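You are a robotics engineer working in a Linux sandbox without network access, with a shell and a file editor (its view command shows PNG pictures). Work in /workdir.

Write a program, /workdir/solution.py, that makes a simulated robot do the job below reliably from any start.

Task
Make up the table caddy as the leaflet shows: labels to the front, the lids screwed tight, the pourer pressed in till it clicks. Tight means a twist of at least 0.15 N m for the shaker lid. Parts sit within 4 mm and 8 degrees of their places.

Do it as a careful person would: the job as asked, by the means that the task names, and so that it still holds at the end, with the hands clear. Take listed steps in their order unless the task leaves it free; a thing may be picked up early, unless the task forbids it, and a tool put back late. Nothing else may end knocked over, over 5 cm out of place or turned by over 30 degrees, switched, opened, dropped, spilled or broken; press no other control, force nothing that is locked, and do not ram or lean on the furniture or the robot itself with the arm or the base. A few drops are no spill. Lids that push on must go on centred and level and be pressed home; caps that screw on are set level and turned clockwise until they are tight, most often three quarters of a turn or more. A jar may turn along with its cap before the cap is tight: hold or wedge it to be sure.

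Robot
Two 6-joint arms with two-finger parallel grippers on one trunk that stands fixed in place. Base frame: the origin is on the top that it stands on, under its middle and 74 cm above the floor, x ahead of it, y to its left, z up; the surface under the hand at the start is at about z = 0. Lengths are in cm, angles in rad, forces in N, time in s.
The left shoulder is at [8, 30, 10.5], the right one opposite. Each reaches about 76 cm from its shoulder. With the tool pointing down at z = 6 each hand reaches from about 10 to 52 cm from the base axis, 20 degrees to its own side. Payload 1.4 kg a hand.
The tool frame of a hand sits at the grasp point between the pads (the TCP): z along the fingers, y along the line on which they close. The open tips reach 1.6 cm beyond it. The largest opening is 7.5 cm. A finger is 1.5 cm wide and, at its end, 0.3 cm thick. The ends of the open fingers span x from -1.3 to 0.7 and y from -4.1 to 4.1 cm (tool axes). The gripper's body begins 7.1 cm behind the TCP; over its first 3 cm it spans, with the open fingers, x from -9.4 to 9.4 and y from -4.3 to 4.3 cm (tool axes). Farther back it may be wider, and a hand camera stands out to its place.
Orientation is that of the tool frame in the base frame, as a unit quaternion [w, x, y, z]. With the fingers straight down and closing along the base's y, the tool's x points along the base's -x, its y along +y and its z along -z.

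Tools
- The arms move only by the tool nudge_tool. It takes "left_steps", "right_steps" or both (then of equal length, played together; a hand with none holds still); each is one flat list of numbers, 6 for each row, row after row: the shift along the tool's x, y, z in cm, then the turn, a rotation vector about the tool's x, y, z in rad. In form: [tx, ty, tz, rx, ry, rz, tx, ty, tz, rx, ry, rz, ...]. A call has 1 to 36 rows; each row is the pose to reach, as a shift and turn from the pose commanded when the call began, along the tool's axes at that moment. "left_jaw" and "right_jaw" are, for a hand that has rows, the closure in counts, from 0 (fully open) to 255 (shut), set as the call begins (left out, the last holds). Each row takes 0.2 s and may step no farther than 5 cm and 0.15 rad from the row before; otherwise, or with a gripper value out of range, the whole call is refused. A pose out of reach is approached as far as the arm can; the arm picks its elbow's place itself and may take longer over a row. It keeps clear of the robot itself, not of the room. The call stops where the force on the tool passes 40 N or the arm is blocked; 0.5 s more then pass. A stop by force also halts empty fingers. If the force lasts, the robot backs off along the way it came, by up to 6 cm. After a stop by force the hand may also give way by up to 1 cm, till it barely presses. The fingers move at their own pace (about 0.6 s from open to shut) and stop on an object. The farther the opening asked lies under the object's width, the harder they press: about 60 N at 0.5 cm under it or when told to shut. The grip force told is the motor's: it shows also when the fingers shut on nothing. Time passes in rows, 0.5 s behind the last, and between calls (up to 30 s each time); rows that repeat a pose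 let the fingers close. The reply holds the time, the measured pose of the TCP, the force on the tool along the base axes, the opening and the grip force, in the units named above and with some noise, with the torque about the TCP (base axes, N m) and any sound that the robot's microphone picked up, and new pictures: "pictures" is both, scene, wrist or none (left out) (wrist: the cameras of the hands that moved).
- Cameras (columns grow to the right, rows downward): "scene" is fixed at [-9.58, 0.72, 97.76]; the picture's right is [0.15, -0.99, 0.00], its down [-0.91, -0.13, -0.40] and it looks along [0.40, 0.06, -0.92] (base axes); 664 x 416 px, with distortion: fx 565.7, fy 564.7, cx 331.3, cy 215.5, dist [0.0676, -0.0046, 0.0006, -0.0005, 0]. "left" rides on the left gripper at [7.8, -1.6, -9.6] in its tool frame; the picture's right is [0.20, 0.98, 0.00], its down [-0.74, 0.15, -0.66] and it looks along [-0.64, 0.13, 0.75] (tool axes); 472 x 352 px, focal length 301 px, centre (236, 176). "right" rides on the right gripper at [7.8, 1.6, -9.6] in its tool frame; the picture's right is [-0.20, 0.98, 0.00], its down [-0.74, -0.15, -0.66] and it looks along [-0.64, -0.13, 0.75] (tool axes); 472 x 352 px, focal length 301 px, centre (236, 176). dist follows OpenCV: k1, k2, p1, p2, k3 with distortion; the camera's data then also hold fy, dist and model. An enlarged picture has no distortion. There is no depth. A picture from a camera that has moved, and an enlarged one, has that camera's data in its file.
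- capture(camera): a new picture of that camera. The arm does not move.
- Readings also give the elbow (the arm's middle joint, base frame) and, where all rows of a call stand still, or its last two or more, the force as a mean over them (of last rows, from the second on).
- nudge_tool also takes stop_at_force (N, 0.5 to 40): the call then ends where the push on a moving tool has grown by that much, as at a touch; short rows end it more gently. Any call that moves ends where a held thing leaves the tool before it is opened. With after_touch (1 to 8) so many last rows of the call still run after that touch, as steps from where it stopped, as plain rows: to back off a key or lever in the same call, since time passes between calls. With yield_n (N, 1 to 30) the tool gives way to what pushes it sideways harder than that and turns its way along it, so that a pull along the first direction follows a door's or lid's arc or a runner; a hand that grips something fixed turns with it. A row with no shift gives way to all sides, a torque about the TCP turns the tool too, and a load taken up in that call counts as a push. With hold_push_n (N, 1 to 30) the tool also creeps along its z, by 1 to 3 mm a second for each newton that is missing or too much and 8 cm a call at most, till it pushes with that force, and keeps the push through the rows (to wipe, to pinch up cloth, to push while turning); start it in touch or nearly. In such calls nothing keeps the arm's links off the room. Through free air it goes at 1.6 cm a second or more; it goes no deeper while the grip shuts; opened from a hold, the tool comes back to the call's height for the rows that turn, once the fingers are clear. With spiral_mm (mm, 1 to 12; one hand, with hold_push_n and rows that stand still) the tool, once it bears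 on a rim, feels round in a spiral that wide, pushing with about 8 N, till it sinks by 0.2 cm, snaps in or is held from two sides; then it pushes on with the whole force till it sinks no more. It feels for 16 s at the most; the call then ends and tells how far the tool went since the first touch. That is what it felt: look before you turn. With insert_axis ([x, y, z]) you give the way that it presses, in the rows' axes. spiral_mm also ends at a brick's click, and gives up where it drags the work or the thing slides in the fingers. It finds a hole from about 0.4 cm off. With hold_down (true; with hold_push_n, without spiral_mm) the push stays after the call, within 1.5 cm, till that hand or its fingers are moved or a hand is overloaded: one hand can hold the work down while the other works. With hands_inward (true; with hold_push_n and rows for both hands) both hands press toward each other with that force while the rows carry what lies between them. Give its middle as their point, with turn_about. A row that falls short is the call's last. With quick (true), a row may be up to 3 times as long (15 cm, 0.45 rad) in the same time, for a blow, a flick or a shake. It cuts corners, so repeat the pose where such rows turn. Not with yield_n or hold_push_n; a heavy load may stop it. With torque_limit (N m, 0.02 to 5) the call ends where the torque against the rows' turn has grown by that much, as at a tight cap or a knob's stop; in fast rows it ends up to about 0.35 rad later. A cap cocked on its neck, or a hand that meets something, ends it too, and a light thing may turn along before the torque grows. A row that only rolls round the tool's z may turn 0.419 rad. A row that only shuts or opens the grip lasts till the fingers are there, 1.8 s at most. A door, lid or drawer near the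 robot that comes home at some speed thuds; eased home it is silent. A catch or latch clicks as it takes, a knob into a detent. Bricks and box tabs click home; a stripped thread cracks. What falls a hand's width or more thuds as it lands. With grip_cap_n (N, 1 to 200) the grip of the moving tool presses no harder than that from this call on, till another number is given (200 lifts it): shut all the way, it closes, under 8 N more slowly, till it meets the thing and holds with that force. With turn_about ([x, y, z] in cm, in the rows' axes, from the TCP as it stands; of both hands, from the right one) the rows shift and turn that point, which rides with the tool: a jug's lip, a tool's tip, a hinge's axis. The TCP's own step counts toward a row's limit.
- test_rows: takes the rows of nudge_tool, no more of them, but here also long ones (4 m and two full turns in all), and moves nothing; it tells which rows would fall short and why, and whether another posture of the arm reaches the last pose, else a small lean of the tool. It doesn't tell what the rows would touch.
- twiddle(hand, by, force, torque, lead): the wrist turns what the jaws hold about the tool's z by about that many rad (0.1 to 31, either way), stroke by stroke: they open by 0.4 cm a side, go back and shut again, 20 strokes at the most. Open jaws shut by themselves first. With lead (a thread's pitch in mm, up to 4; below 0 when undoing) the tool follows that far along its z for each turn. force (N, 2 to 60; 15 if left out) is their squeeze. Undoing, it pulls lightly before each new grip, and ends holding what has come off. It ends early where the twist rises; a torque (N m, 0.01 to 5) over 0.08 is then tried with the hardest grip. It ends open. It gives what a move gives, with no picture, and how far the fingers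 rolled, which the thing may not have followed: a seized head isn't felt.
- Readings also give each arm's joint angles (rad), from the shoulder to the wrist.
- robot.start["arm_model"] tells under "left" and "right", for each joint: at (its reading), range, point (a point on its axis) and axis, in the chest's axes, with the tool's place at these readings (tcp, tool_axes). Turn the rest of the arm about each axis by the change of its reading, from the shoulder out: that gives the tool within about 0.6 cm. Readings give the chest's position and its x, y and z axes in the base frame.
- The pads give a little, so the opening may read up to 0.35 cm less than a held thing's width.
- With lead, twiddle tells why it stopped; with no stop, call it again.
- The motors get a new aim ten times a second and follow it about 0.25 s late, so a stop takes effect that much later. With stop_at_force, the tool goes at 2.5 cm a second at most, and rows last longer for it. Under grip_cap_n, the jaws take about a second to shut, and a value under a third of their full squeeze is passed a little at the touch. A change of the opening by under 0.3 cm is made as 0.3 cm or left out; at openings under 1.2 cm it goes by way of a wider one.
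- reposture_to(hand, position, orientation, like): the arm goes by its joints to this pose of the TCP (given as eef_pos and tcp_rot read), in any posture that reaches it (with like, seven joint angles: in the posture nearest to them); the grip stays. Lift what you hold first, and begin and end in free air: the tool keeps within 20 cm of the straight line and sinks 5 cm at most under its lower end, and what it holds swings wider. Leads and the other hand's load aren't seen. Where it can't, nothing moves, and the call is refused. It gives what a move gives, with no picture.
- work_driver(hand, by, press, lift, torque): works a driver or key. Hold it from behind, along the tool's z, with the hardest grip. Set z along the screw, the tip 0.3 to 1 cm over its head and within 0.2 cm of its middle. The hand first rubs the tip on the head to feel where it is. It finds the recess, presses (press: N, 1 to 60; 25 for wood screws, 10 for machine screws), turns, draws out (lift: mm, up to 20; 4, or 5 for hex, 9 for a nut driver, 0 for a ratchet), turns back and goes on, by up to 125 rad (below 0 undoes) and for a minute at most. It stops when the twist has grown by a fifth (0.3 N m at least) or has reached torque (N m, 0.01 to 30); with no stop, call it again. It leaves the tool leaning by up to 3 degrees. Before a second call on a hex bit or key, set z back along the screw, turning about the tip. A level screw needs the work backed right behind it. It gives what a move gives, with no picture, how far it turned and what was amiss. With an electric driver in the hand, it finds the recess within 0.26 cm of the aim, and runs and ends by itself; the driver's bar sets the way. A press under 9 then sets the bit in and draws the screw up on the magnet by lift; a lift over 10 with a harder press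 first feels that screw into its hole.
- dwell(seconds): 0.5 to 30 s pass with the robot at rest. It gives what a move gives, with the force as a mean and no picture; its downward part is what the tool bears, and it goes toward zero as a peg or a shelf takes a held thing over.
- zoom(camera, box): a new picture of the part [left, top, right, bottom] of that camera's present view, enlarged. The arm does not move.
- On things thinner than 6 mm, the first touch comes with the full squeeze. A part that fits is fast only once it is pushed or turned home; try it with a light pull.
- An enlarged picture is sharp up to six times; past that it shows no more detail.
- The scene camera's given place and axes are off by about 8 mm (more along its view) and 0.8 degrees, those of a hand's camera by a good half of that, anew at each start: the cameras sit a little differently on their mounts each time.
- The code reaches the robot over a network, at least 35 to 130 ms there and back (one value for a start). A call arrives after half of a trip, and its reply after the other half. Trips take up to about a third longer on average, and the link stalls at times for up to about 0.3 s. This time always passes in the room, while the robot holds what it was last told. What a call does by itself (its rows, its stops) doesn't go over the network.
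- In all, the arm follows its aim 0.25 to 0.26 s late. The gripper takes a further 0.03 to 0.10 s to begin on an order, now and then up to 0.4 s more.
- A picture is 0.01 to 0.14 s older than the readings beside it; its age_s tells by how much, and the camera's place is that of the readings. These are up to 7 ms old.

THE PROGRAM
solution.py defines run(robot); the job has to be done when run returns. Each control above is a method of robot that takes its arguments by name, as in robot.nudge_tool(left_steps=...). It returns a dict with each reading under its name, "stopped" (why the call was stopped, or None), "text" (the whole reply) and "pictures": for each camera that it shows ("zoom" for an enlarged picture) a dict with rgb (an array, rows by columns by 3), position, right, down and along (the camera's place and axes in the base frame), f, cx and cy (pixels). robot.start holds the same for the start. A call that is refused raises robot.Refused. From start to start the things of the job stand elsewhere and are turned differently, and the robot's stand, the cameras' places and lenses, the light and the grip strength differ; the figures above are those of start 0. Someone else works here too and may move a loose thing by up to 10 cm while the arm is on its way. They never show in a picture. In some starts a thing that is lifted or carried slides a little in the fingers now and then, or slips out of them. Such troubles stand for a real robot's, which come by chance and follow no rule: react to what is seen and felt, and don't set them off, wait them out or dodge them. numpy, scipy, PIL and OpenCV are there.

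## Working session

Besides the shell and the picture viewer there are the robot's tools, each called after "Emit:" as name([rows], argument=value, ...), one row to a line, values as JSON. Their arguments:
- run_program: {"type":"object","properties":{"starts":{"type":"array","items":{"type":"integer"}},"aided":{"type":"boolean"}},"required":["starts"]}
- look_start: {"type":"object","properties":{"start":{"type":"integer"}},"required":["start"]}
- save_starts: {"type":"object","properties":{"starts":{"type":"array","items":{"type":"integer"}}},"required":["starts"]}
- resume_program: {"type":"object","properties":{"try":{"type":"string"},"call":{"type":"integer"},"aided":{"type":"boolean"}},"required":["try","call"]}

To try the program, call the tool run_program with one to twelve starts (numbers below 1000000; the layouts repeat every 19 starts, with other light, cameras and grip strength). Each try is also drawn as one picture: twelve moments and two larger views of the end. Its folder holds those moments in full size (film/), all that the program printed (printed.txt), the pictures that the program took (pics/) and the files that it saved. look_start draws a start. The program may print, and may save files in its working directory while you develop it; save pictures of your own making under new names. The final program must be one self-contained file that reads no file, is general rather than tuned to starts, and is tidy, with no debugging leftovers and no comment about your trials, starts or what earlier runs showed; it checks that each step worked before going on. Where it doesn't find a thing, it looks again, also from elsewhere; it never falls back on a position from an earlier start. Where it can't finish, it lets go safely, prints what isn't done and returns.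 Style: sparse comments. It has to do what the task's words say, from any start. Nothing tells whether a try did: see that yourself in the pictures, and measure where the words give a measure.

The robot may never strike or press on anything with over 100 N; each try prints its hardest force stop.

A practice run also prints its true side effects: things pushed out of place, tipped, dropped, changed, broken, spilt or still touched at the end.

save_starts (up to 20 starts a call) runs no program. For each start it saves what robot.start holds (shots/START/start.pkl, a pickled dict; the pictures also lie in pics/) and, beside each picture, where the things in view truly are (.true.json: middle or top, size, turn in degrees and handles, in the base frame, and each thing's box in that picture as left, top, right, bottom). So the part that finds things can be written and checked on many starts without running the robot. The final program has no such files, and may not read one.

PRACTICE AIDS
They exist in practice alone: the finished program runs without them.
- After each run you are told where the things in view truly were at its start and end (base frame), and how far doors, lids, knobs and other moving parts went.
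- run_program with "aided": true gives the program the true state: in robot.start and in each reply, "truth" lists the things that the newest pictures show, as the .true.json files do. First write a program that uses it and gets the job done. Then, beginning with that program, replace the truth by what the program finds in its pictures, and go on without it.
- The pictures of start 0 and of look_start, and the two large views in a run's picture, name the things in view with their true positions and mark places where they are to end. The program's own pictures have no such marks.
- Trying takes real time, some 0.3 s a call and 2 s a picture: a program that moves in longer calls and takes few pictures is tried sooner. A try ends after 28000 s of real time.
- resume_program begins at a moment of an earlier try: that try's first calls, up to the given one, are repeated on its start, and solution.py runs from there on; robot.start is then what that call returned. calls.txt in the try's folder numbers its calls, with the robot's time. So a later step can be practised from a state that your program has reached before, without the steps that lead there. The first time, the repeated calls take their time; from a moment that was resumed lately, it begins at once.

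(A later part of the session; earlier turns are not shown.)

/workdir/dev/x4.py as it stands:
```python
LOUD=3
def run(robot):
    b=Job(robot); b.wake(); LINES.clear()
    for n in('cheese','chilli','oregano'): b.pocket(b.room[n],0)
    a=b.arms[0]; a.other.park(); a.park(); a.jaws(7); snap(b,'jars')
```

View /workdir/v/a.png

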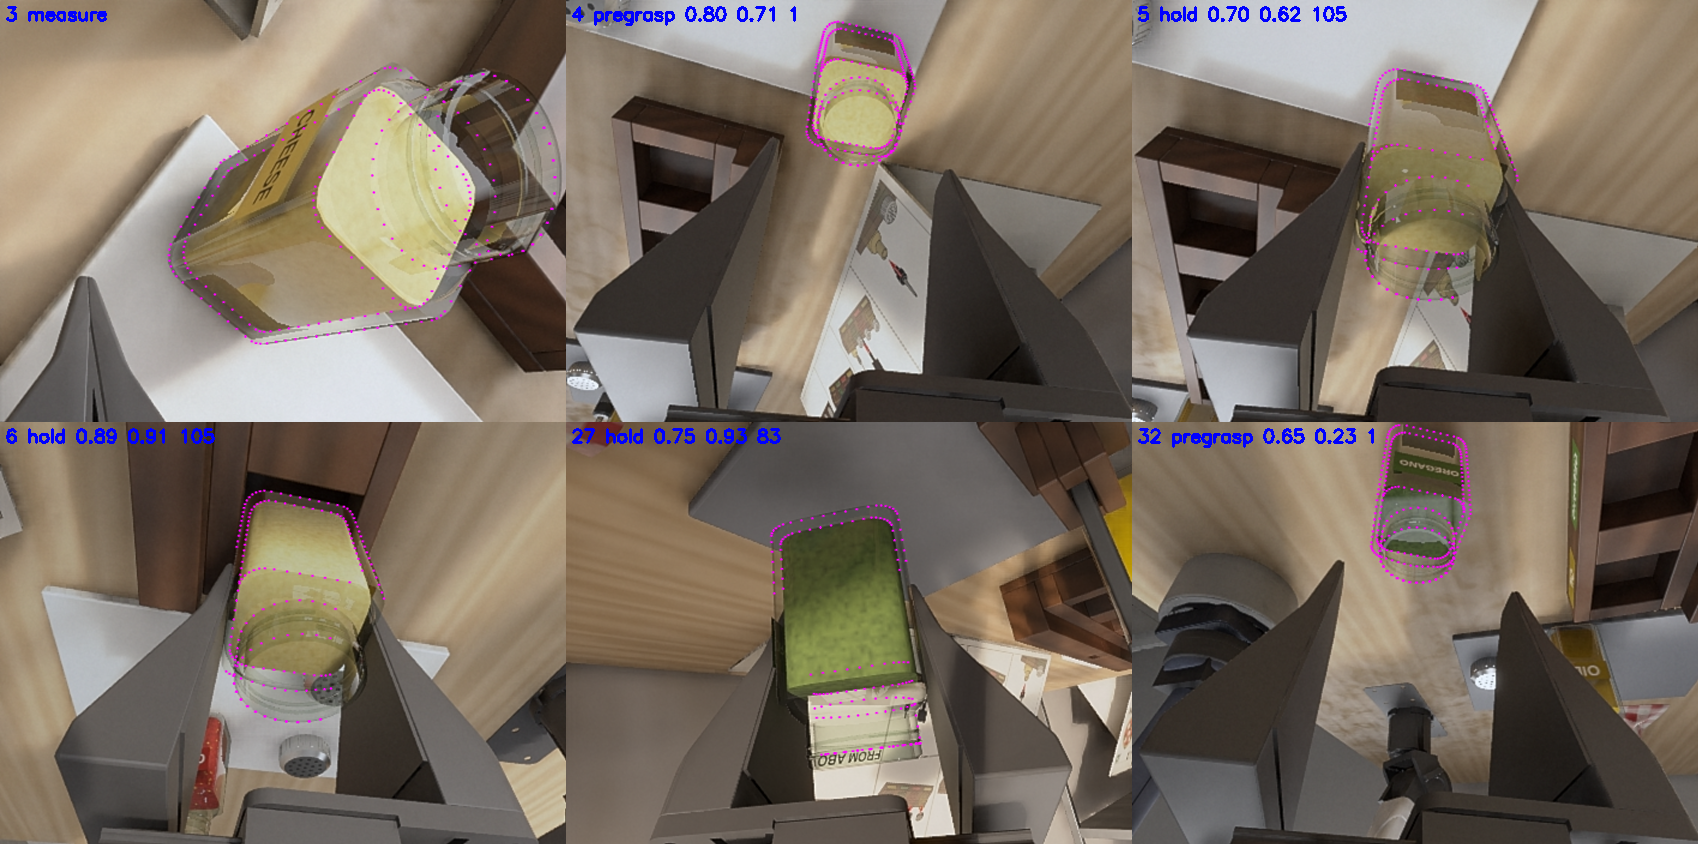

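```bash
cd /workdir && wc -l src/*.py dev/harness.py dev/x4.py && cat src/a_geom.py src/c_shapes.py
```

```text
  162 src/a_geom.py
  275 src/b_vision.py
  173 src/c_shapes.py
  101 src/d_room.py
  302 src/e_arm.py
   66 src/f_calib.py
  217 src/g_sight.py
  187 src/h_bench.py
  153 src/i_plan.py
  116 src/j_hands.py
   90 src/k_job.py
   61 dev/harness.py
    5 dev/x4.py
 1908 total
"""Makes up the table caddy with two arms, guided by their hand cameras. Lengths in cm, angles in rad."""
import itertools
from dataclasses import dataclass, field

import cv2
import numpy as np
from scipy.spatial.transform import Rotation

UP = np.array([0.0, 0.0, 1.0])
norm = np.linalg.norm


class Trouble(Exception):
    """A step did not work; it may be tried afresh."""


# ---------------------------------------------------------------- poses

def pose(R=None, p=(0.0, 0.0, 0.0)):
    R, p = np.eye(3) if R is None else np.asarray(R), np.asarray(p, float)
    T = np.zeros(np.broadcast_shapes(R.shape[:-2], p.shape[:-1]) + (4, 4))
    T[..., :3, :3], T[..., :3, 3], T[..., 3, 3] = R, p, 1.0
    return T


def shift(p):
    return pose(None, p)


def inv(T):
    Rt = np.swapaxes(T[..., :3, :3], -1, -2)
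    return pose(Rt, -(Rt @ T[..., :3, 3:])[..., 0])


def rot(axis, angle):
    angle = np.asarray(angle, float)
    R = np.zeros(angle.shape + (3, 3))
    j, k = (axis + 1) % 3, (axis + 2) % 3
    R[..., axis, axis] = 1.0
    R[..., j, j] = R[..., k, k] = np.cos(angle)
    R[..., k, j], R[..., j, k] = np.sin(angle), -np.sin(angle)
    return R


def spin(axis, angle):
    return pose(rot(axis, angle))


def twist(x):
    """Pose from a shift and a rotation vector."""
    x = np.asarray(x, float)
    R = Rotation.from_rotvec(x[..., 3:].reshape(-1, 3)).as_matrix()
    return pose(R.reshape(x.shape[:-1] + (3, 3)), x[..., :3])


def untwist(T):
    w = Rotation.from_matrix(T[..., :3, :3].reshape(-1, 3, 3)).as_rotvec()
    return np.concatenate([T[..., :3, 3], w.reshape(T.shape[:-2] + (3,))], -1)


def adjoint(T):
    """Carries a small shift and turn from the frame T into the frame that T is given in."""
    R = T[:3, :3]
    return np.block([[R, np.cross(T[:3, 3], R.T).T], [np.zeros((3, 3)), R]])


def apply(T, P):
    """Points P (n, 3) or (3,) carried by one pose or by a stack of poses."""
    P = np.asarray(P, float)
    if P.ndim == 1:
        return T[..., :3, :3] @ P + T[..., :3, 3]
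    return P @ np.swapaxes(T[..., :3, :3], -1, -2) + T[..., None, :3, 3]


def unit(v):
    return v / (norm(v, axis=-1, keepdims=True) + 1e-12)


def apart(A, B):
    """Distance and angle between two poses."""
    x = untwist(inv(A) @ B)
    return norm(x[..., :3], axis=-1), norm(x[..., 3:], axis=-1)


def between(A, B, fractions):
    return A @ twist(np.outer(fractions, untwist(inv(A) @ B)))


def grid(*axes):
    return np.array(list(itertools.product(*axes)), float)


def wrap(angle, period=2 * np.pi):
    return (angle + period / 2) % period - period / 2


# ---------------------------------------------------------------- kinematics

SIDES = {"left": 1.0, "right": -1.0}
AXES = (2, 1, 1, 1, 0, 2)
LINKS = np.array([[0, 0, 0], [2, 0, 10.5], [0, 0, 26.4], [24.5, 0, 6], [0, 0, -7.4], [0, 0, 0]], float)
FLANGE = pose(np.diag([-1.0, 1.0, -1.0]), (-4.4, 0.0, -16.63))
LOWER = np.array([-2.2, -1.45, -1.15, -3.05, -1.45, -2.03])
UPPER = np.array([2.2, 2.0, 1.42, -0.05, 1.45, 2.03])


def forward(q):
    """Tool pose, joint points and joint axes in the frame of the arm's foot."""
    R = np.broadcast_to(np.eye(3), q.shape[:-1] + (3, 3))
    p, points, axes = np.zeros(q.shape[:-1] + (3,)), [], []
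    for i in range(6):
        p = p + R @ LINKS[i]
        points.append(p)
        axes.append(R[..., AXES[i]])
        R = R @ rot(AXES[i], q[..., i])
    return pose(R, p) @ FLANGE, np.stack(points, -2), np.stack(axes, -2)


def backward(T):
    """Elbow-up joint angles for a tool pose; NaN where it is out of reach."""
    W = T @ inv(FLANGE)
    p = W[..., :3, 3]
    turn = np.arctan2(p[..., 1], p[..., 0])
    N = rot(2, -turn) @ W[..., :3, :3]
    pitch = np.arctan2(N[..., 0, 2], N[..., 2, 2])
    r = np.hypot(p[..., 0], p[..., 1]) - LINKS[4, 2] * np.sin(pitch) - LINKS[1, 0]
    z = p[..., 2] - LINKS[4, 2] * np.cos(pitch) - LINKS[1, 2]
    upper, fore = norm(LINKS[2]), norm(LINKS[3])
    with np.errstate(invalid="ignore"):
        bend = np.arccos((r * r + z * z - upper ** 2 - fore ** 2) / (2 * upper * fore))
    shoulder = np.arctan2(r, z) - np.arctan2(fore * np.sin(bend), upper + fore * np.cos(bend))
    elbow = bend - np.arctan2(LINKS[3, 0], LINKS[3, 2])
    return np.stack([turn, shoulder, elbow, pitch - shoulder - elbow,
                     -np.arcsin(np.clip(N[..., 1, 2], -1, 1)), np.arctan2(N[..., 1, 0], N[..., 1, 1])], -1)


def gravity_torques(q):
    T, p, axes = forward(q)
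    centres = np.stack([p[..., 1, :], (p[..., 1, :] + p[..., 2, :]) / 2, (p[..., 2, :] + p[..., 3, :]) / 2,
                        p[..., 4, :], p[..., 5, :], apply(T, (-4.0, 0.0, -10.0))], -2)
    weight = 0.0981 * np.array([0.2, 1.47, 1.0, 0.47, 0.4, 0.9])[:, None]
    beyond = np.cumsum((weight * centres)[..., ::-1, :], -2)[..., ::-1, :] - np.cumsum(weight[::-1], 0)[::-1] * p
    return (np.cross(beyond, -UP) * axes).sum(-1)


def room_to_limits(q):
    return np.nan_to_num(np.minimum(q - LOWER, UPPER - q).min(-1), nan=-1.0)


def hand_spheres(side, opening):
    """Spheres (x, y, z, radius) that fill the fingers, the gripper's body and the camera, in the tool frame."""
    profile = [(1.45, -0.8, 0.3), (0.7, -1.5, 0.4), (0.0, -2.1, 0.5), (-1.0, -3.0, 0.7), (-2.0, -4.0, 1.0),
               (-3.0, -5.1, 1.35), (-4.0, -6.3, 1.7), (-5.0, -8.0, 2.15), (-6.3, -10.3, 2.7)]
    out = []
    for z, back, thick in profile:
        r = thick / 2
        for x in np.linspace(back + r, 0.75 - r, int((0.75 - back) / (0.9 + r)) + 2):
            out += [(x, s * (opening / 2 + r), z, r) for s in (-1, 1)]
    out += [(x, y, -7.9, 1.35) for x in (-8.9, -6.7, -4.4, -2.3, -0.5) for y in (-3.4, -1.1, 1.1, 3.4)]
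    out += [(-4.4, 0, -11, 3.3), (-4.4, 0, -14, 3.3), (-8.4, 0, -10.3, 1.8), (8.5, -1.7 * side, -10.5, 2.2)]
    out += [(x, -0.17 * (x + 1.5) * side, -11.8 + 0.1 * x, 0.9) for x in (0.0, 1.7, 3.4, 5.1)]
    return np.array(out)
from b_vision import *  # BUILD


# ---------------------------------------------------------------- the things

POCKETS = {"cheese": 11.7, "chilli": 3.9, "oregano": -3.9, "oil": -11.7}
POCKET_X, POCKET_HALF, CADDY_FLOOR, CADDY_TOP = -1.39, 2.47, 0.75, 3.05
SLOT = np.array([3.76, 0.0, 4.55])
BOARD_TOP, POCKET_FLOOR = 0.8, 1.0


@dataclass(eq=False)
class Solid:
    """A box whose upright edges may be rounded."""
    T: np.ndarray
    half: np.ndarray
    corner: float = 0.0

    def distance(self, P):
        d = np.abs(P) - self.half
        side = d[..., :2] + self.corner
        side = norm(np.maximum(side, 0), axis=-1) + np.minimum(side.max(-1), 0) - self.corner
        return np.hypot(np.maximum(side, 0), np.maximum(d[..., 2], 0)) + np.minimum(np.maximum(side, d[..., 2]), 0)


def slab(lo, hi, corner=0.0, T=np.eye(4)):
    return Solid(T @ shift(np.add(lo, hi) / 2), np.subtract(hi, lo) / 2, corner)


def post(half, z0, z1, corner=None):
    return slab((-half, -half, z0), (half, half, z1), half if corner is None else corner)


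@dataclass(eq=False)
class Kind:
    """How a thing looks and what room it takes. Its frame lies in its underside, with the front toward -x."""
    shape: Shape
    solids: list
    height: float = 0.0
    round: bool = False
    sides: int = 2
    rests: list = ()  # the ways in which it may rest: how it is turned, and how high a stand lifts it

    def __post_init__(self):
        self.middle = self.heart = np.array([0.0, 0.0, self.height / 2])
        self.corners = np.concatenate([apply(s.T, loft([(z, s.half[0], s.corner) for z in (-s.half[2], s.half[2])], 16)
                                             if s.corner else block(-s.half, s.half)) for s in self.solids])
        self.symmetries = spin(2, np.linspace(0, 2 * np.pi, 360 if self.round else self.sides, endpoint=False))
        self.radius = norm(self.corners - self.middle, axis=1).max()

    def coloured(self, corners, blob):
        """Notes the convex part that has the thing's colour, as points with outward normals as long as their areas."""
        hull, random = ConvexHull(corners), np.random.default_rng(0)
        triangles = corners[hull.simplices]
        areas = np.cumsum(norm(np.cross(triangles[:, 1] - triangles[:, 0], triangles[:, 2] - triangles[:, 0]), axis=1))
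        i = np.searchsorted(areas, (np.arange(120) + 0.5) / 120 * areas[-1])
        P = (random.dirichlet((1, 1, 1), 120)[..., None] * triangles[i]).sum(1)
        self.skin, self.heart, self.blob = np.c_[P, hull.equations[i, :3] * hull.area / 120], corners.mean(0), blob
        return self

    def seated(self, T, floors):
        """The like pose in which it rests level on one of the floors, if that is near."""
        up = T[2, :3]
        for R, lift in self.rests:
            flat = np.r_[unit(up[:2]) * norm(R[2, :2]), R[2, 2]] if self.round else R[2]
            for want in flat @ rot(2, np.arange(4) * np.pi / 2):
                if abs(abs(want[2]) - 0.5) > 0.49 and up @ want > np.cos(0.1):
                    S = T @ shift(self.heart) @ twist(np.r_[0, 0, 0, np.cross(want, up)]) @ shift(-self.heart)
                    drops = apply(S, self.corners)[:, 2].min() - np.array(floors) - lift
                    if np.abs(drops).min() < 0.8:
                        return shift(-UP * drops[np.abs(drops).argmin()]) @ S
        return None


def rests(tilt, headings, rolls, lift=0.0):
    """Resting turns of a thing tipped by tilt toward each heading and rolled about its own axis; degrees."""
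    return [(rot(2, h) @ rot(1, np.radians(tilt)) @ rot(2, r), lift) for h, r in np.radians(grid(headings, rolls))]


def rectangle(x, y, z, dx, dy):
    return [(x - dx, y - dy, z), (x + dx, y - dy, z), (x + dx, y + dy, z), (x - dx, y + dy, z)]


def caddy_kind():
    shape, half, ridge = Shape(0.7), POCKET_HALF, SLOT[2]
    section = [(-5, 0), (-4.96, 3.08), (2.39, 3.03), (2.48, ridge), (5.04, ridge - 0.02), (5, 0)]
    for x, z in section:
        shape.line([(x, -15.48, z), (x, 15.48, z)], closed=False)
    for y in (-15.48, 15.48):
        shape.line([(x, y, z) for x, z in section])
    for y in POCKETS.values():
        for level in (CADDY_TOP, CADDY_FLOOR):
            shape.line([(x, dy, z - 0.03 * (x - POCKET_X)) for x, dy, z in rectangle(POCKET_X, y, level, half, half)])
        shape.line([(-5.02, y + dy, z) for z, dy, _ in rectangle(1.85, 0, 0, 0.83, 2.62)], facing=(-1, 0, 0),
                   weight=0.5)
    shape.line(rectangle(*SLOT, 0.35, 1.1))
    walls = [-15.4] + sorted(y + s * (half + 0.03) for y in POCKETS.values() for s in (-1, 1)) + [15.4]
    for a, b in zip(walls[::2], walls[1::2]):
        shape.screen(block((-4.9, a, 0), (4.9, b, 2.95)))
    for x0, x1, top in ((-4.9, 4.9, 0.65), (-4.9, POCKET_X - half, 3.05), (POCKET_X + half, 4.9, 2.95), (2.5, 5, 4.5)):
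        shape.screen(block((x0, -15.4, 0), (x1, 15.4, top)))
    return Kind(shape, [slab((-5, -15.5, 0), (5, 15.5, CADDY_TOP)), slab((2.4, -15.5, 0), (5, 15.5, ridge))], ridge)


def jar_kind(level, shoulder, neck, foot, lip, height, label):
    contents = loft([(0.4, 2.05, 0.82), (level, 2.05, 0.82)])
    glass = loft([(-0.03, 2.05, 0.82), (0.15, 2.3, 0.85), (shoulder, 2.3, 0.85), (foot + 0.1, neck + 0.08)])
    shape = Shape(0.4).body(contents).body(glass, opaque=False, weight=0.5, crease=np.pi)
    shape.body(loft([(foot, neck), (lip, neck)]), opaque=False, weight=0.5, crease=np.pi)
    shape.line(loft([(lip, neck)]), weight=0.4)
    kind = Kind(shape, [post(2.3, 0, shoulder, 0.8), post(2.2, shoulder, foot), post(neck + 0.1, foot, height)], height,
                sides=4)
    kind.rests = (rests(0, [0], range(0, 90, 15)) + rests(18, range(0, 360, 45), range(0, 88, 22))
                  + rests(90, range(0, 360, 15), [0, 45]))
    kind.level, kind.label = level, label
    return kind.coloured(contents, 2.0)


def pourer_kind():
    shape = Shape(0.2).body(loft([(1.2, 1.25), (2.41, 1.25), (2.72, 0.9)]))
    shape.body(loft([(2.72, 0.42), (6.24, 0.23)], 16)).body(loft([(0, 0.8), (1.2, 0.9)]), weight=0.5)
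    kind = Kind(shape, [post(0.9, 0, 1.2), post(1.25, 1.2, 2.7), post(0.45, 2.7, 6.4)], 6.4, True)
    kind.rests = rests(0, [0], [0], 0.1) + rests(90, range(0, 360, 15), [0])
    return kind.coloured(loft([(0.1, 0.85), (1.2, 1.25), (2.6, 1.2)]), 1.2)


def lid_kind():
    kind = Kind(Shape(0.3).body(loft([(0, 2.2), (1.44, 2.2), (1.8, 1.8)])), [post(2.2, 0, 1.8)], 1.8, True)
    kind.rests = rests(0, [0], [0]) + rests(19, range(0, 360, 30), [0])
    return kind.coloured(loft([(1.78, 1.4), (1.8, 1.4)]), 1.4)


def sign_kind():
    kind = boxes_kind(0.4, (0.24, 0.97, 0, 8.9), (0.24, 2.78, 8.9, 14.15))
    kind.rests = rests(0, [0], range(-90, 90, 10), 0.5) + rests(90, range(0, 360, 10), [0])
    return kind.coloured(block((-0.24, -2.78, 8.9), (0.24, 2.78, 14.15)), 1.5)


def boxes_kind(step, *boxes):
    shape = Shape(step)
    for x, y, z0, z1 in boxes:
        shape.body(block((-x, -y, z0), (x, y, z1)))
    return Kind(shape, [slab((-x, -y, z0), (x, y, z1)) for x, y, z0, z1 in boxes], boxes[-1][-1])


def leaflet_kind():
    shape, sheet = Shape(1.5), shift((-9.15, 0, 0)) @ spin(1, np.pi / 6)
    shape.line(apply(sheet, [(0, y, z) for z, y, _ in rectangle(15, 0, 0, 14.8, 21)]))
    for z in (13.7, 26.7):
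        shape.line(apply(sheet, [(0, -20.2, z), (0, 20.2, z)]), closed=False)
    for y in np.arange(-2, 3) * 10.1:
        shape.line(apply(sheet, [(0, y, 1), (0, y, 26.7)]), closed=False)
    return Kind(shape, [slab((-0.3, -21, 0), (5, 21, 30.3), T=sheet), slab((0, -21, 0), (9.7, 21, 15))], 26.5)


CADDY, LEAFLET, LID, POURER, SIGN = caddy_kind(), leaflet_kind(), lid_kind(), pourer_kind(), sign_kind()
SHAKER = jar_kind(5.43, 5.8, 1.82, 6.35, 7.75, 8.2, 3.8)
CRUET = jar_kind(7.92, 8.5, 1.17, 10.0, 12.25, 12.6, 4.7)
REST = boxes_kind(0.5, (2, 3, 0, 0.3), (1.0, 2.0, 0.3, 3.45))
BOARD = boxes_kind(1.0, (12.95, 8.97, 0, BOARD_TOP))
CUP = Kind(Shape(0.3).body(loft([(0, 1.24), (1.5, 1.24)])), [post(1.25, 0, 1.5)], 1.5, True)
CUP_ON_BOARD = (-7.5, -4.5, BOARD_TOP)
PRINT = {"cheese": (2.95, 0.55, -1), "chilli": (2.95, 0.72, 1), "oregano": (3.0, 0.46, 1), "oil": (2.05, 0.95, 1)}


def finger_corners(opening):
    """Corners of convex pieces that enclose the fingers and the palm, in the tool frame."""
    profile = [(1.62, -0.8, 0.3), (-1.5, -3.6, 0.8), (-4.0, -6.3, 1.75), (-6.0, -10.2, 2.7), (-7.2, -10.2, 2.7)]
    pieces = [block((-10, -max(opening / 2 + 2.7, 5.2), -9), (0.9, max(opening / 2 + 2.7, 5.2), -6.5))]
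    for s, pair in itertools.product((-1, 1), zip(profile, profile[1:])):
        pieces.append(np.array([(x, s * (opening / 2 + y), z) for z, back, thick in pair
                                for x in (back, 0.75) for y in (0, thick)]))
    return pieces
```

```bash
cd /workdir && cat src/d_room.py src/e_arm.py
```

```text
from c_shapes import *  # BUILD


# ---------------------------------------------------------------- the room

@dataclass(eq=False)
class Thing:
    name: str
    kind: Kind
    T: np.ndarray
    faced: bool = False  # whether it is known which side its label is on

    @property
    def middle(self):
        return apply(self.T, self.kind.middle)

    @property
    def heart(self):
        return apply(self.T, self.kind.heart)

    @property
    def corners(self):
        return apply(self.T, self.kind.corners)

    def move_to(self, T):
        """Takes on a measured pose, keeping track of its sides as long as it has hardly turned."""
        T = self.alike(T)
        self.T, self.faced = T, self.faced and apart(self.T, T)[1] < 0.5

    def alike(self, T):
        """Of the poses that look like T, the one nearest to its own."""
        poses = T @ self.kind.symmetries
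        return poses[apart(self.T, poses)[1].argmin()]

    def solids(self):
        return [Solid(self.T @ s.T, s.half, s.corner) for s in self.kind.solids]

    def spheres(self):
        """Small spheres over its surface, in its own frame."""
        out = []
        for s in self.kind.solids:
            r = min(0.5, s.half.min())
            P = grid(*(np.linspace(r - h, h - r, int(1.3 * (h - r) + 1.99)) for h in s.half))
            d = s.distance(P)
            P[:, :2] -= unit(P[:, :2]) * np.maximum(d + r, 0)[:, None]
            out.append(np.c_[apply(s.T, P), np.full(len(P), r)][d > -r - 0.1])
        return np.concatenate(out)


class Room:
    """What is known to stand on the table."""

    def __init__(self):
        self.things, self.unknown = [], []
        self.fence(74, 52, -58)

    def fence(self, back, left, right):
        """Sets what the arms keep away from: the robot itself and whatever lies beyond the work area."""
        self.area = (11, right + 3, back - 6, left - 3)
        self.fixtures = [slab((-40, -13, 0), (9, 13, 100)), slab((back, -200, 0), (200, 200, 100)),
                         slab((back - 44, left, 0), (200, 200, 100)), slab((-100, -200, 0), (200, right, 100))]
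        self.fixtures += [slab((-4, y - 10, 0), (10, y + 10, 1)) for y in (-30, 30)]
        self.fixtures += [slab((-1, y - 7, 0), (13, y + 7, 17), 7) for y in (-30, 30)]

    def __getitem__(self, name):
        return next((thing for thing in self.things if thing.name == name), None)

    def add(self, thing):
        self.things.append(thing)
        return thing

    def solids(self, skip=()):
        return self.fixtures + self.unknown + [s for thing in self.things if thing not in skip for s in thing.solids()]

    def floors(self, p, reach=2.5):
        """Heights of what a thing near a point may stand on."""
        found, table = set(), True
        for thing in self.things:
            if thing.kind in (BOARD, CADDY):
                outside = (np.abs(apply(inv(thing.T), p)[:2]) - thing.kind.solids[0].half[:2]).max()
                table &= outside > -reach
                if outside < reach / 3:
                    found.add(BOARD_TOP if thing.kind is BOARD else POCKET_FLOOR)
        return sorted(found | {0.0} if table else found)

    def gap(self, points, but=None):
        """Distances from points to the nearest fixture or thing, boards apart."""
        solids = [s for thing in self.things if thing is not but and thing.kind not in (BOARD, CUP) for s in thing.solids()]
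        return np.min([s.distance(apply(inv(s.T), points)) for s in self.fixtures + solids], 0)


def clearance(P, radii, solids, most=4.0):
    """For each set of spheres P (sets, spheres, 3), the gap to the table and the solids, up to most."""
    gap = np.minimum((P[..., 2] - radii).min(1), most)
    lo, hi = (P - radii[:, None]).min(1), (P + radii[:, None]).max(1)
    for s in solids:
        span, centre = np.abs(s.T[:3, :3]) @ s.half, s.T[:3, 3]
        near = np.flatnonzero(np.maximum(lo - centre - span, centre - span - hi).max(1) < np.maximum(gap, -0.5))
        if len(near):
            gap[near] = np.minimum(gap[near], (s.distance((P[near] - centre) @ s.T[:3, :3]) - radii).min(1))
    return gap
from d_room import *  # BUILD
from scipy.sparse.csgraph import dijkstra


# ---------------------------------------------------------------- the arms

# What sets an arm apart from its readings: foot, joint zeros, sag per N m, backlash, the camera's seat.
ERROR_MEAN = np.r_[0.2, 0, -0.07, np.zeros(6), 0, 7.5e-4, 7e-4, 0.0044, 0.0124, 0.016,
                   -0.002, -1e-4, 0, -1e-4, -2e-4, -6e-4, np.zeros(6)]
ERROR_SPREAD = np.r_[[0.06] * 3, 0.007, 0.006, 0.007, 0.028, 0.025, 0.048, 1e-5, 3e-4, 6e-4, 0.002, 0.004, 0.008,
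                     [5e-4] * 6, 0.25, 0.32, 0.6, 0.006, 0.004, 0.004]
HOME = backward(pose(FLANGE[:3, :3], (33.7, 0, 12)))
FULL_OPENING = 7.5


def picture_pose(picture):
    axes = np.c_[picture["right"], picture["down"], picture["along"]]
    return pose(Rotation.from_matrix(axes).as_matrix(), picture["position"])


class Arm:
    """One arm. Joint angles are those that its motors read; poses are where the tool truly is."""

    def __init__(self, robot, side, room):
        self.robot, self.side, self.sign, self.room = robot, side, SIDES[side], room
        self.foot, self.errors = shift((6.0, 30.0 * self.sign, 0.0)), ERROR_MEAN.copy()
        self.way, self.other = np.zeros(6), None
        self.held = self.grip = self.hold = self.clasp = None
        self.margin, self.random = 2.5, np.random.default_rng(0)
        self.note(robot.start)
        self.aim = self.read
        self.lens = Shot(robot.start["pictures"][side], None)
        self.seat = inv(self.read) @ picture_pose(robot.start["pictures"][side])
        self.postures, self.cameras = self.stances(), (None, None)

    def note(self, reply):
        self.reply, self.opening = reply, reply[self.side + "_opening"]
        turn = Rotation.from_quat(np.roll(reply[self.side + "_tcp_rot"], -1))
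        self.read = pose(turn.as_matrix(), reply[self.side + "_eef_pos"])
        self.q = backward(inv(self.foot) @ self.read)
        if self.held:
            self.held.T = self.tool() @ self.grip

    def base(self, errors):
        return self.foot @ shift(errors[..., :3] + forward(HOME)[0][:3, 3] - forward(HOME + errors[..., 3:9])[0][..., :3, 3])

    def true_joints(self, q, way, errors):
        return q + errors[..., 3:9] + errors[..., 9:15] * gravity_torques(q) + errors[..., 15:21] * way

    def tool(self, q=None, way=0.0, errors=None):
        q, way = (self.q, self.way) if q is None else (q, way)
        errors = self.errors if errors is None else errors
        return self.base(errors) @ forward(self.true_joints(q, way, errors))[0]

    def mount(self, errors=None):
        return self.seat @ twist((self.errors if errors is None else errors)[..., 21:])

    def solve(self, T, way=0.0):
        true = q = backward(inv(self.base(self.errors)) @ T)
        for _ in range(2):
            q = q + true - self.true_joints(q, way, self.errors)
        return q

    def leeway(self, q):
        return np.minimum(room_to_limits(q), room_to_limits(q + self.errors[3:9]) + 0.01)

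    # ------------------------------------------------------------ room to move

    def spheres(self, Q, opening, load=None):
        T, joints, axes = forward(Q + self.errors[3:9] + self.errors[9:15] * gravity_torques(Q))
        hand = hand_spheres(self.sign, opening)
        hand = hand if load is None else np.r_[hand, load]
        elbow, wrist, centre = joints[:, 2], joints[:, 3], joints[:, 4]
        links = [elbow + (wrist - elbow) * t for t in (0.25, 0.5, 0.75, 1.0)]
        links += [centre + axes[:, 4] * d for d in (0.0, 3.5, 6.5)] + [(wrist + centre) / 2 + axes[:, 4] * 5]
        P = np.concatenate([apply(T, hand[:, :3]), np.stack(links, 1)], 1)
        return apply(self.base(self.errors), P), np.r_[hand[:, 3], [4.2] * 4, [3.5] * 4]

    def load(self):
        if not self.held:
            return None
        spheres = self.held.spheres()
        return np.c_[apply(self.grip, spheres[:, :3]), spheres[:, 3]]

    def outline(self):
        P, radii = self.spheres(self.q[None], self.opening, self.load())
        return [slab(part.min(0) - 3, part.max(0) + 3) for part in (P[0, :-8], P[0, -8:])]

    def obstacles(self, skip=(), alone=False):
        return self.room.solids((self.held, *skip)) + ([] if alone else self.other.outline())

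    def gaps(self, Q, opening=None, skip=(), load=None, alone=False):
        opening, solids = self.opening if opening is None else opening, self.obstacles(skip, alone)
        parts = np.array_split(Q, len(Q) // 1000 + 1)
        return np.concatenate([clearance(*self.spheres(part, opening, load), solids) for part in parts])

    def trace(self, a, b, step, turn):
        """Joint angles on the straight way from a to b, close enough for the given tool steps."""
        T = self.tool(np.linspace(a, b, 9))
        far, turned = apart(T[:-1], T[1:])
        return np.linspace(a, b, int(8 * max(far.max() / step, turned.max() / turn)) + 2)

    def route(self, goal):
        """Corners of a free way to the goal. A load is kept low and level."""
        ends, load, solids = np.array([self.q, goal]), self.load(), self.obstacles()
        tools, slack = self.tool(ends), np.minimum(self.gaps(ends, load=load) - 0.15, self.margin)
        ups = (tools @ self.grip)[:, :3, 2] if self.held else None

        def free(Q):
            T = self.tool(Q)
            need = [s + 0.25 * np.maximum(norm(T[:, :3, 3] - end[:3, 3], axis=1) - 1, 0) for s, end in zip(slack, tools)]
            ok = clearance(*self.spheres(Q, self.opening, load), solids) >= np.minimum(np.min(need, 0), self.margin)
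            return ok & ((T @ self.grip)[:, 2, 2] > ups[:, 2].min() - 0.25) if self.held else ok

        if free(self.trace(self.q, goal, 1.2, 0.1)).all():
            return [goal]
        for spread in (0.5, 1.0, 2.0):
            t, noise = self.random.random((1500, 1)), self.random.normal(size=(1500, 6))
            Q = self.q + t * (goal - self.q) + noise * spread * (0.3, 0.25, 0.2, 0.3, 0.2, 0.4)
            Q[:, 3] = np.minimum(Q[:, 3], UPPER[3] - 0.06)
            Q = Q[self.leeway(Q) > 0][:700]
            Q = np.r_[ends, Q[free(Q)][:160]]
            T = self.tool(Q)
            cost = norm(T[:, None, :3, 3] - T[:, :3, 3], axis=2) + 8 * norm(Q[:, None] - Q, axis=2) + 4
            if self.held:
                cost *= 1 + np.maximum(T[:, None, 2, 3], T[:, 2, 3]) / 12
            checked = set()
            while len(checked) < 250:
                length, before = dijkstra(cost, indices=1, return_predecessors=True)
                if np.isinf(length[0]):
                    break
                way = [0]
                while way[-1] != 1:
                    way.append(before[way[-1]])
                for i, j in zip(way, way[1:]):
                    if (i, j) not in checked:
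                        checked.add((i, j))
                        if not free(self.trace(Q[i], Q[j], 1.2, 0.1)).all():
                            cost[i, j] = cost[j, i] = np.inf
                            break
                else:
                    return list(Q[way[1:]])
        return None

    # ------------------------------------------------------------ moving

    def send(self, aims, jaw=None, **options):
        """Plays one call's rows and keeps track of the pose that is commanded after it."""
        rows = {self.side + "_steps": untwist(inv(self.aim) @ np.array(aims)).ravel().tolist()}
        if jaw is not None:
            rows[self.side + "_jaw"] = int(np.clip(round(255 * (1 - jaw / FULL_OPENING)), 0, 255))
        before = self.q
        self.note(self.robot.nudge_tool(**rows, **options))
        self.way = np.clip(self.way + (self.q - before) / 0.004, -1, 1)
        far, turned = apart(self.read, aims[-1])
        short = far > 4 or turned > 0.25 or any(key.startswith(self.side + " hand out of reach") for key in self.reply)
        stopped = self.reply["stopped"] or ("out of reach" if short else None)
        self.aim = self.read if stopped else aims[-1]
        return stopped

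    def play(self, Q, **options):
        """Runs through joint angles, a row each; tells why it stopped early, if it did."""
        aims = self.foot @ forward(np.asarray(Q))[0]
        for part in np.array_split(aims, (len(aims) + 35) // 36):
            stopped = self.send(part, **options)
            if stopped:
                return stopped
        return None

    def aimed(self):
        return backward(inv(self.foot) @ self.aim)

    def travel(self, goal):
        corners = self.route(goal)
        if corners is None:
            raise Trouble(f"no free way for the {self.side} arm")
        step, turn = (2.0, 0.09) if self.held else (3.5, 0.13)
        corners = [self.aimed()] + corners
        Q = np.concatenate([self.trace(a, b, step, turn)[1:] for a, b in zip(corners, corners[1:])])
        Q = np.r_[[corners[0]] * 2, Q, [goal] * 2]
        stopped = self.play((Q[:-2] + Q[1:-1] + Q[2:]) / 3)
        self.way = np.where(np.abs(goal - corners[-2]) > 0.01, np.sign(goal - corners[-2]), self.way)
        if stopped:
            raise Trouble(f"the {self.side} arm was stopped on its way: {stopped}")

    def line(self, A, B, step=1.0, turn=0.08):
        far, turned = apart(A, B)
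        t = np.linspace(0, 1, int(max(far / step, turned / turn)) + 2)[1:]
        T = between(A, B, t)
        T[:, :3, 3] = A[:3, 3] + np.outer(t, B[:3, 3] - A[:3, 3])
        return self.solve(T)

    def glide(self, T, step=1.0, **options):
        """Moves the tool straight to a pose."""
        Q = self.line(self.tool(self.aimed()), T, step)
        if not (room_to_limits(Q) > -0.04).all():
            raise Trouble(f"out of the {self.side} arm's reach")
        return self.play(np.r_[Q, Q[-1:]], **options)

    def settle(self, T, near=0.05, tries=10):
        """Creeps through the joints' friction till the tool is at T."""
        start = self.aimed()
        for _ in range(tries):
            far, turned = apart(self.tool(), T)
            if far < near and turned < near / 8:
                return
            miss = self.solve(T, self.way) - self.q
            turning_back = (miss * self.way < 0) & (np.abs(miss) > 0.0008)
            step = miss + 0.002 * np.sign(miss) * turning_back
            if self.play(self.trace(self.aimed(), start + np.clip(self.aimed() + step - start, -0.05, 0.05), 1.0, 0.1)):
                return

    def jaws(self, opening, **options):
        self.send([self.aim] * 4, opening, **options)

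    def emptied(self):
        return self.opening < 0.55 * self.clasp

    def withdraw(self, distance):
        """Draws the hand back along its fingers, as far as it can go."""
        T = self.tool(self.aimed())
        Q = self.line(T, T @ shift(-distance * UP), 0.7)
        Q = Q[np.cumprod(room_to_limits(Q) > -0.02) > 0]
        if len(Q):
            self.play(np.r_[Q, Q[-1:]])

    def rise(self):
        """Takes the hand straight up, leaning it outward as far as its wrist needs."""
        start, across = self.aim, rot(2, self.q[0])
        leans = across @ rot(1, -np.arange(0, 1.2, 0.02)) @ across.T
        Q = []
        for z in np.arange(start[2, 3], max(26.0, start[2, 3] + 1), 1.5):
            options = backward(inv(self.foot) @ pose(leans @ start[:3, :3], (*start[:2, 3], z)))
            Q += list(options[room_to_limits(options) > 0][:1])
        Q = [self.q] + Q
        self.play(np.concatenate([self.trace(a, b, 2.0, 0.1) for a, b in zip(Q, Q[1:])]))

    def park(self):
        rests = np.array([[turn * self.sign, -0.55, 0.05, -0.25, 0.0, 0.0] for turn in (0.9, 0.6, 0.3, 0.0)])
        if np.abs(self.q - rests).max(1).min() > 0.05:
            self.travel(rests[np.argmax(self.gaps(rests) > 2.5)])

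    # ------------------------------------------------------------ seeing

    def blinds(self):
        """Convex pieces of the hand, in its camera's frame."""
        return [apply(inv(self.mount()), piece) for piece in finger_corners(self.opening)]

    def look(self, around=None):
        """A picture from the hand camera, enlarged round the given points."""
        half, centre = self.lens.size / 2, None
        if around is not None:
            uv = np.clip(self.lens.pixels(apply(inv(self.tool() @ self.mount()), around)), 0, self.lens.size)
            half = half * np.clip(((uv.max(0) - uv.min(0) + 24) / self.lens.size).max(), 0.2, 1)
            centre = np.clip((uv.max(0) + uv.min(0)) / 2, half, self.lens.size - half)
        if half[0] < 0.45 * self.lens.size[0]:
            box = np.r_[np.ceil(centre - half), np.floor(centre + half)].tolist()
            picture = self.robot.zoom(camera=self.side, box=box)["pictures"]["zoom"]
        else:
            picture = self.robot.capture(camera=self.side)["pictures"][self.side]
        shot = Shot(picture, None)
        shot.arm, shot.way = self, self.way
        shot.q = backward(inv(self.foot) @ picture_pose(picture) @ inv(self.seat))
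        shot.T = self.tool(shot.q, shot.way) @ self.mount()
        for piece in self.blinds():
            shot.cover(piece, 0.008 * self.margin ** 2)
        return shot

    def stances(self):
        """Many postures from which the camera looks down on the table."""
        Q = self.random.uniform((-1.7, -0.9, -1.0, -1.9, -1.25, -1.9), (1.7, 1.3, 1.1, -0.12, 1.25, 1.9), (160000, 6))
        T = self.foot @ forward(Q)[0]
        x, y, z = T[:, :3, 3].T
        keep = (z > 6) & (z < 38) & (x > 10) & (x < 56) & (y * self.sign > -20) & (T[:, 2, 2] < -0.35)
        return Q[keep & ((T @ self.seat)[:, 2, 2] < -0.25)]

    def sights(self, points):
        """For each stance: the camera's place, and which of the points are in its picture."""
        if self.cameras[0] is not self.errors:
            self.cameras = self.errors, self.tool(self.postures) @ self.mount()
        self.lens.covered[:] = 0
        for piece in self.blinds():
            self.lens.cover(piece, 0.04)
        self.lens.covered[:8], self.lens.covered[:, :8], self.lens.covered[:, -8:] = 1, 1, 1
        Q = apply(inv(self.cameras[1]), points)
        return self.cameras[1][:, :3, 3], self.lens.open_at(self.lens.pixels(Q)) & (Q[..., 2] > 4)

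    def take_stance(self, merit, bonus=None):
        """Goes to the free stance of most merit; bonus(i) may add to that of the best few."""
        merit = merit - 0.04 * norm(self.postures - self.q, axis=1)
        best = np.argsort(-merit)[:1500]
        best = best[self.gaps(self.postures[best], load=self.load()) > self.margin + 0.5]
        if self.held:
            best = best[(self.tool(self.postures[best]) @ self.grip)[:, 2, 2] > min(0.7, self.held.T[2, 2] - 0.2)]
        best = best[:40]
        if bonus:
            best = best[np.argsort([-merit[i] - bonus(i) for i in best])]
        for i in best[:4]:
            if self.route(self.postures[i]):
                self.travel(self.postures[i])
                return i
        raise Trouble(f"the {self.side} arm finds no place to look from")
```

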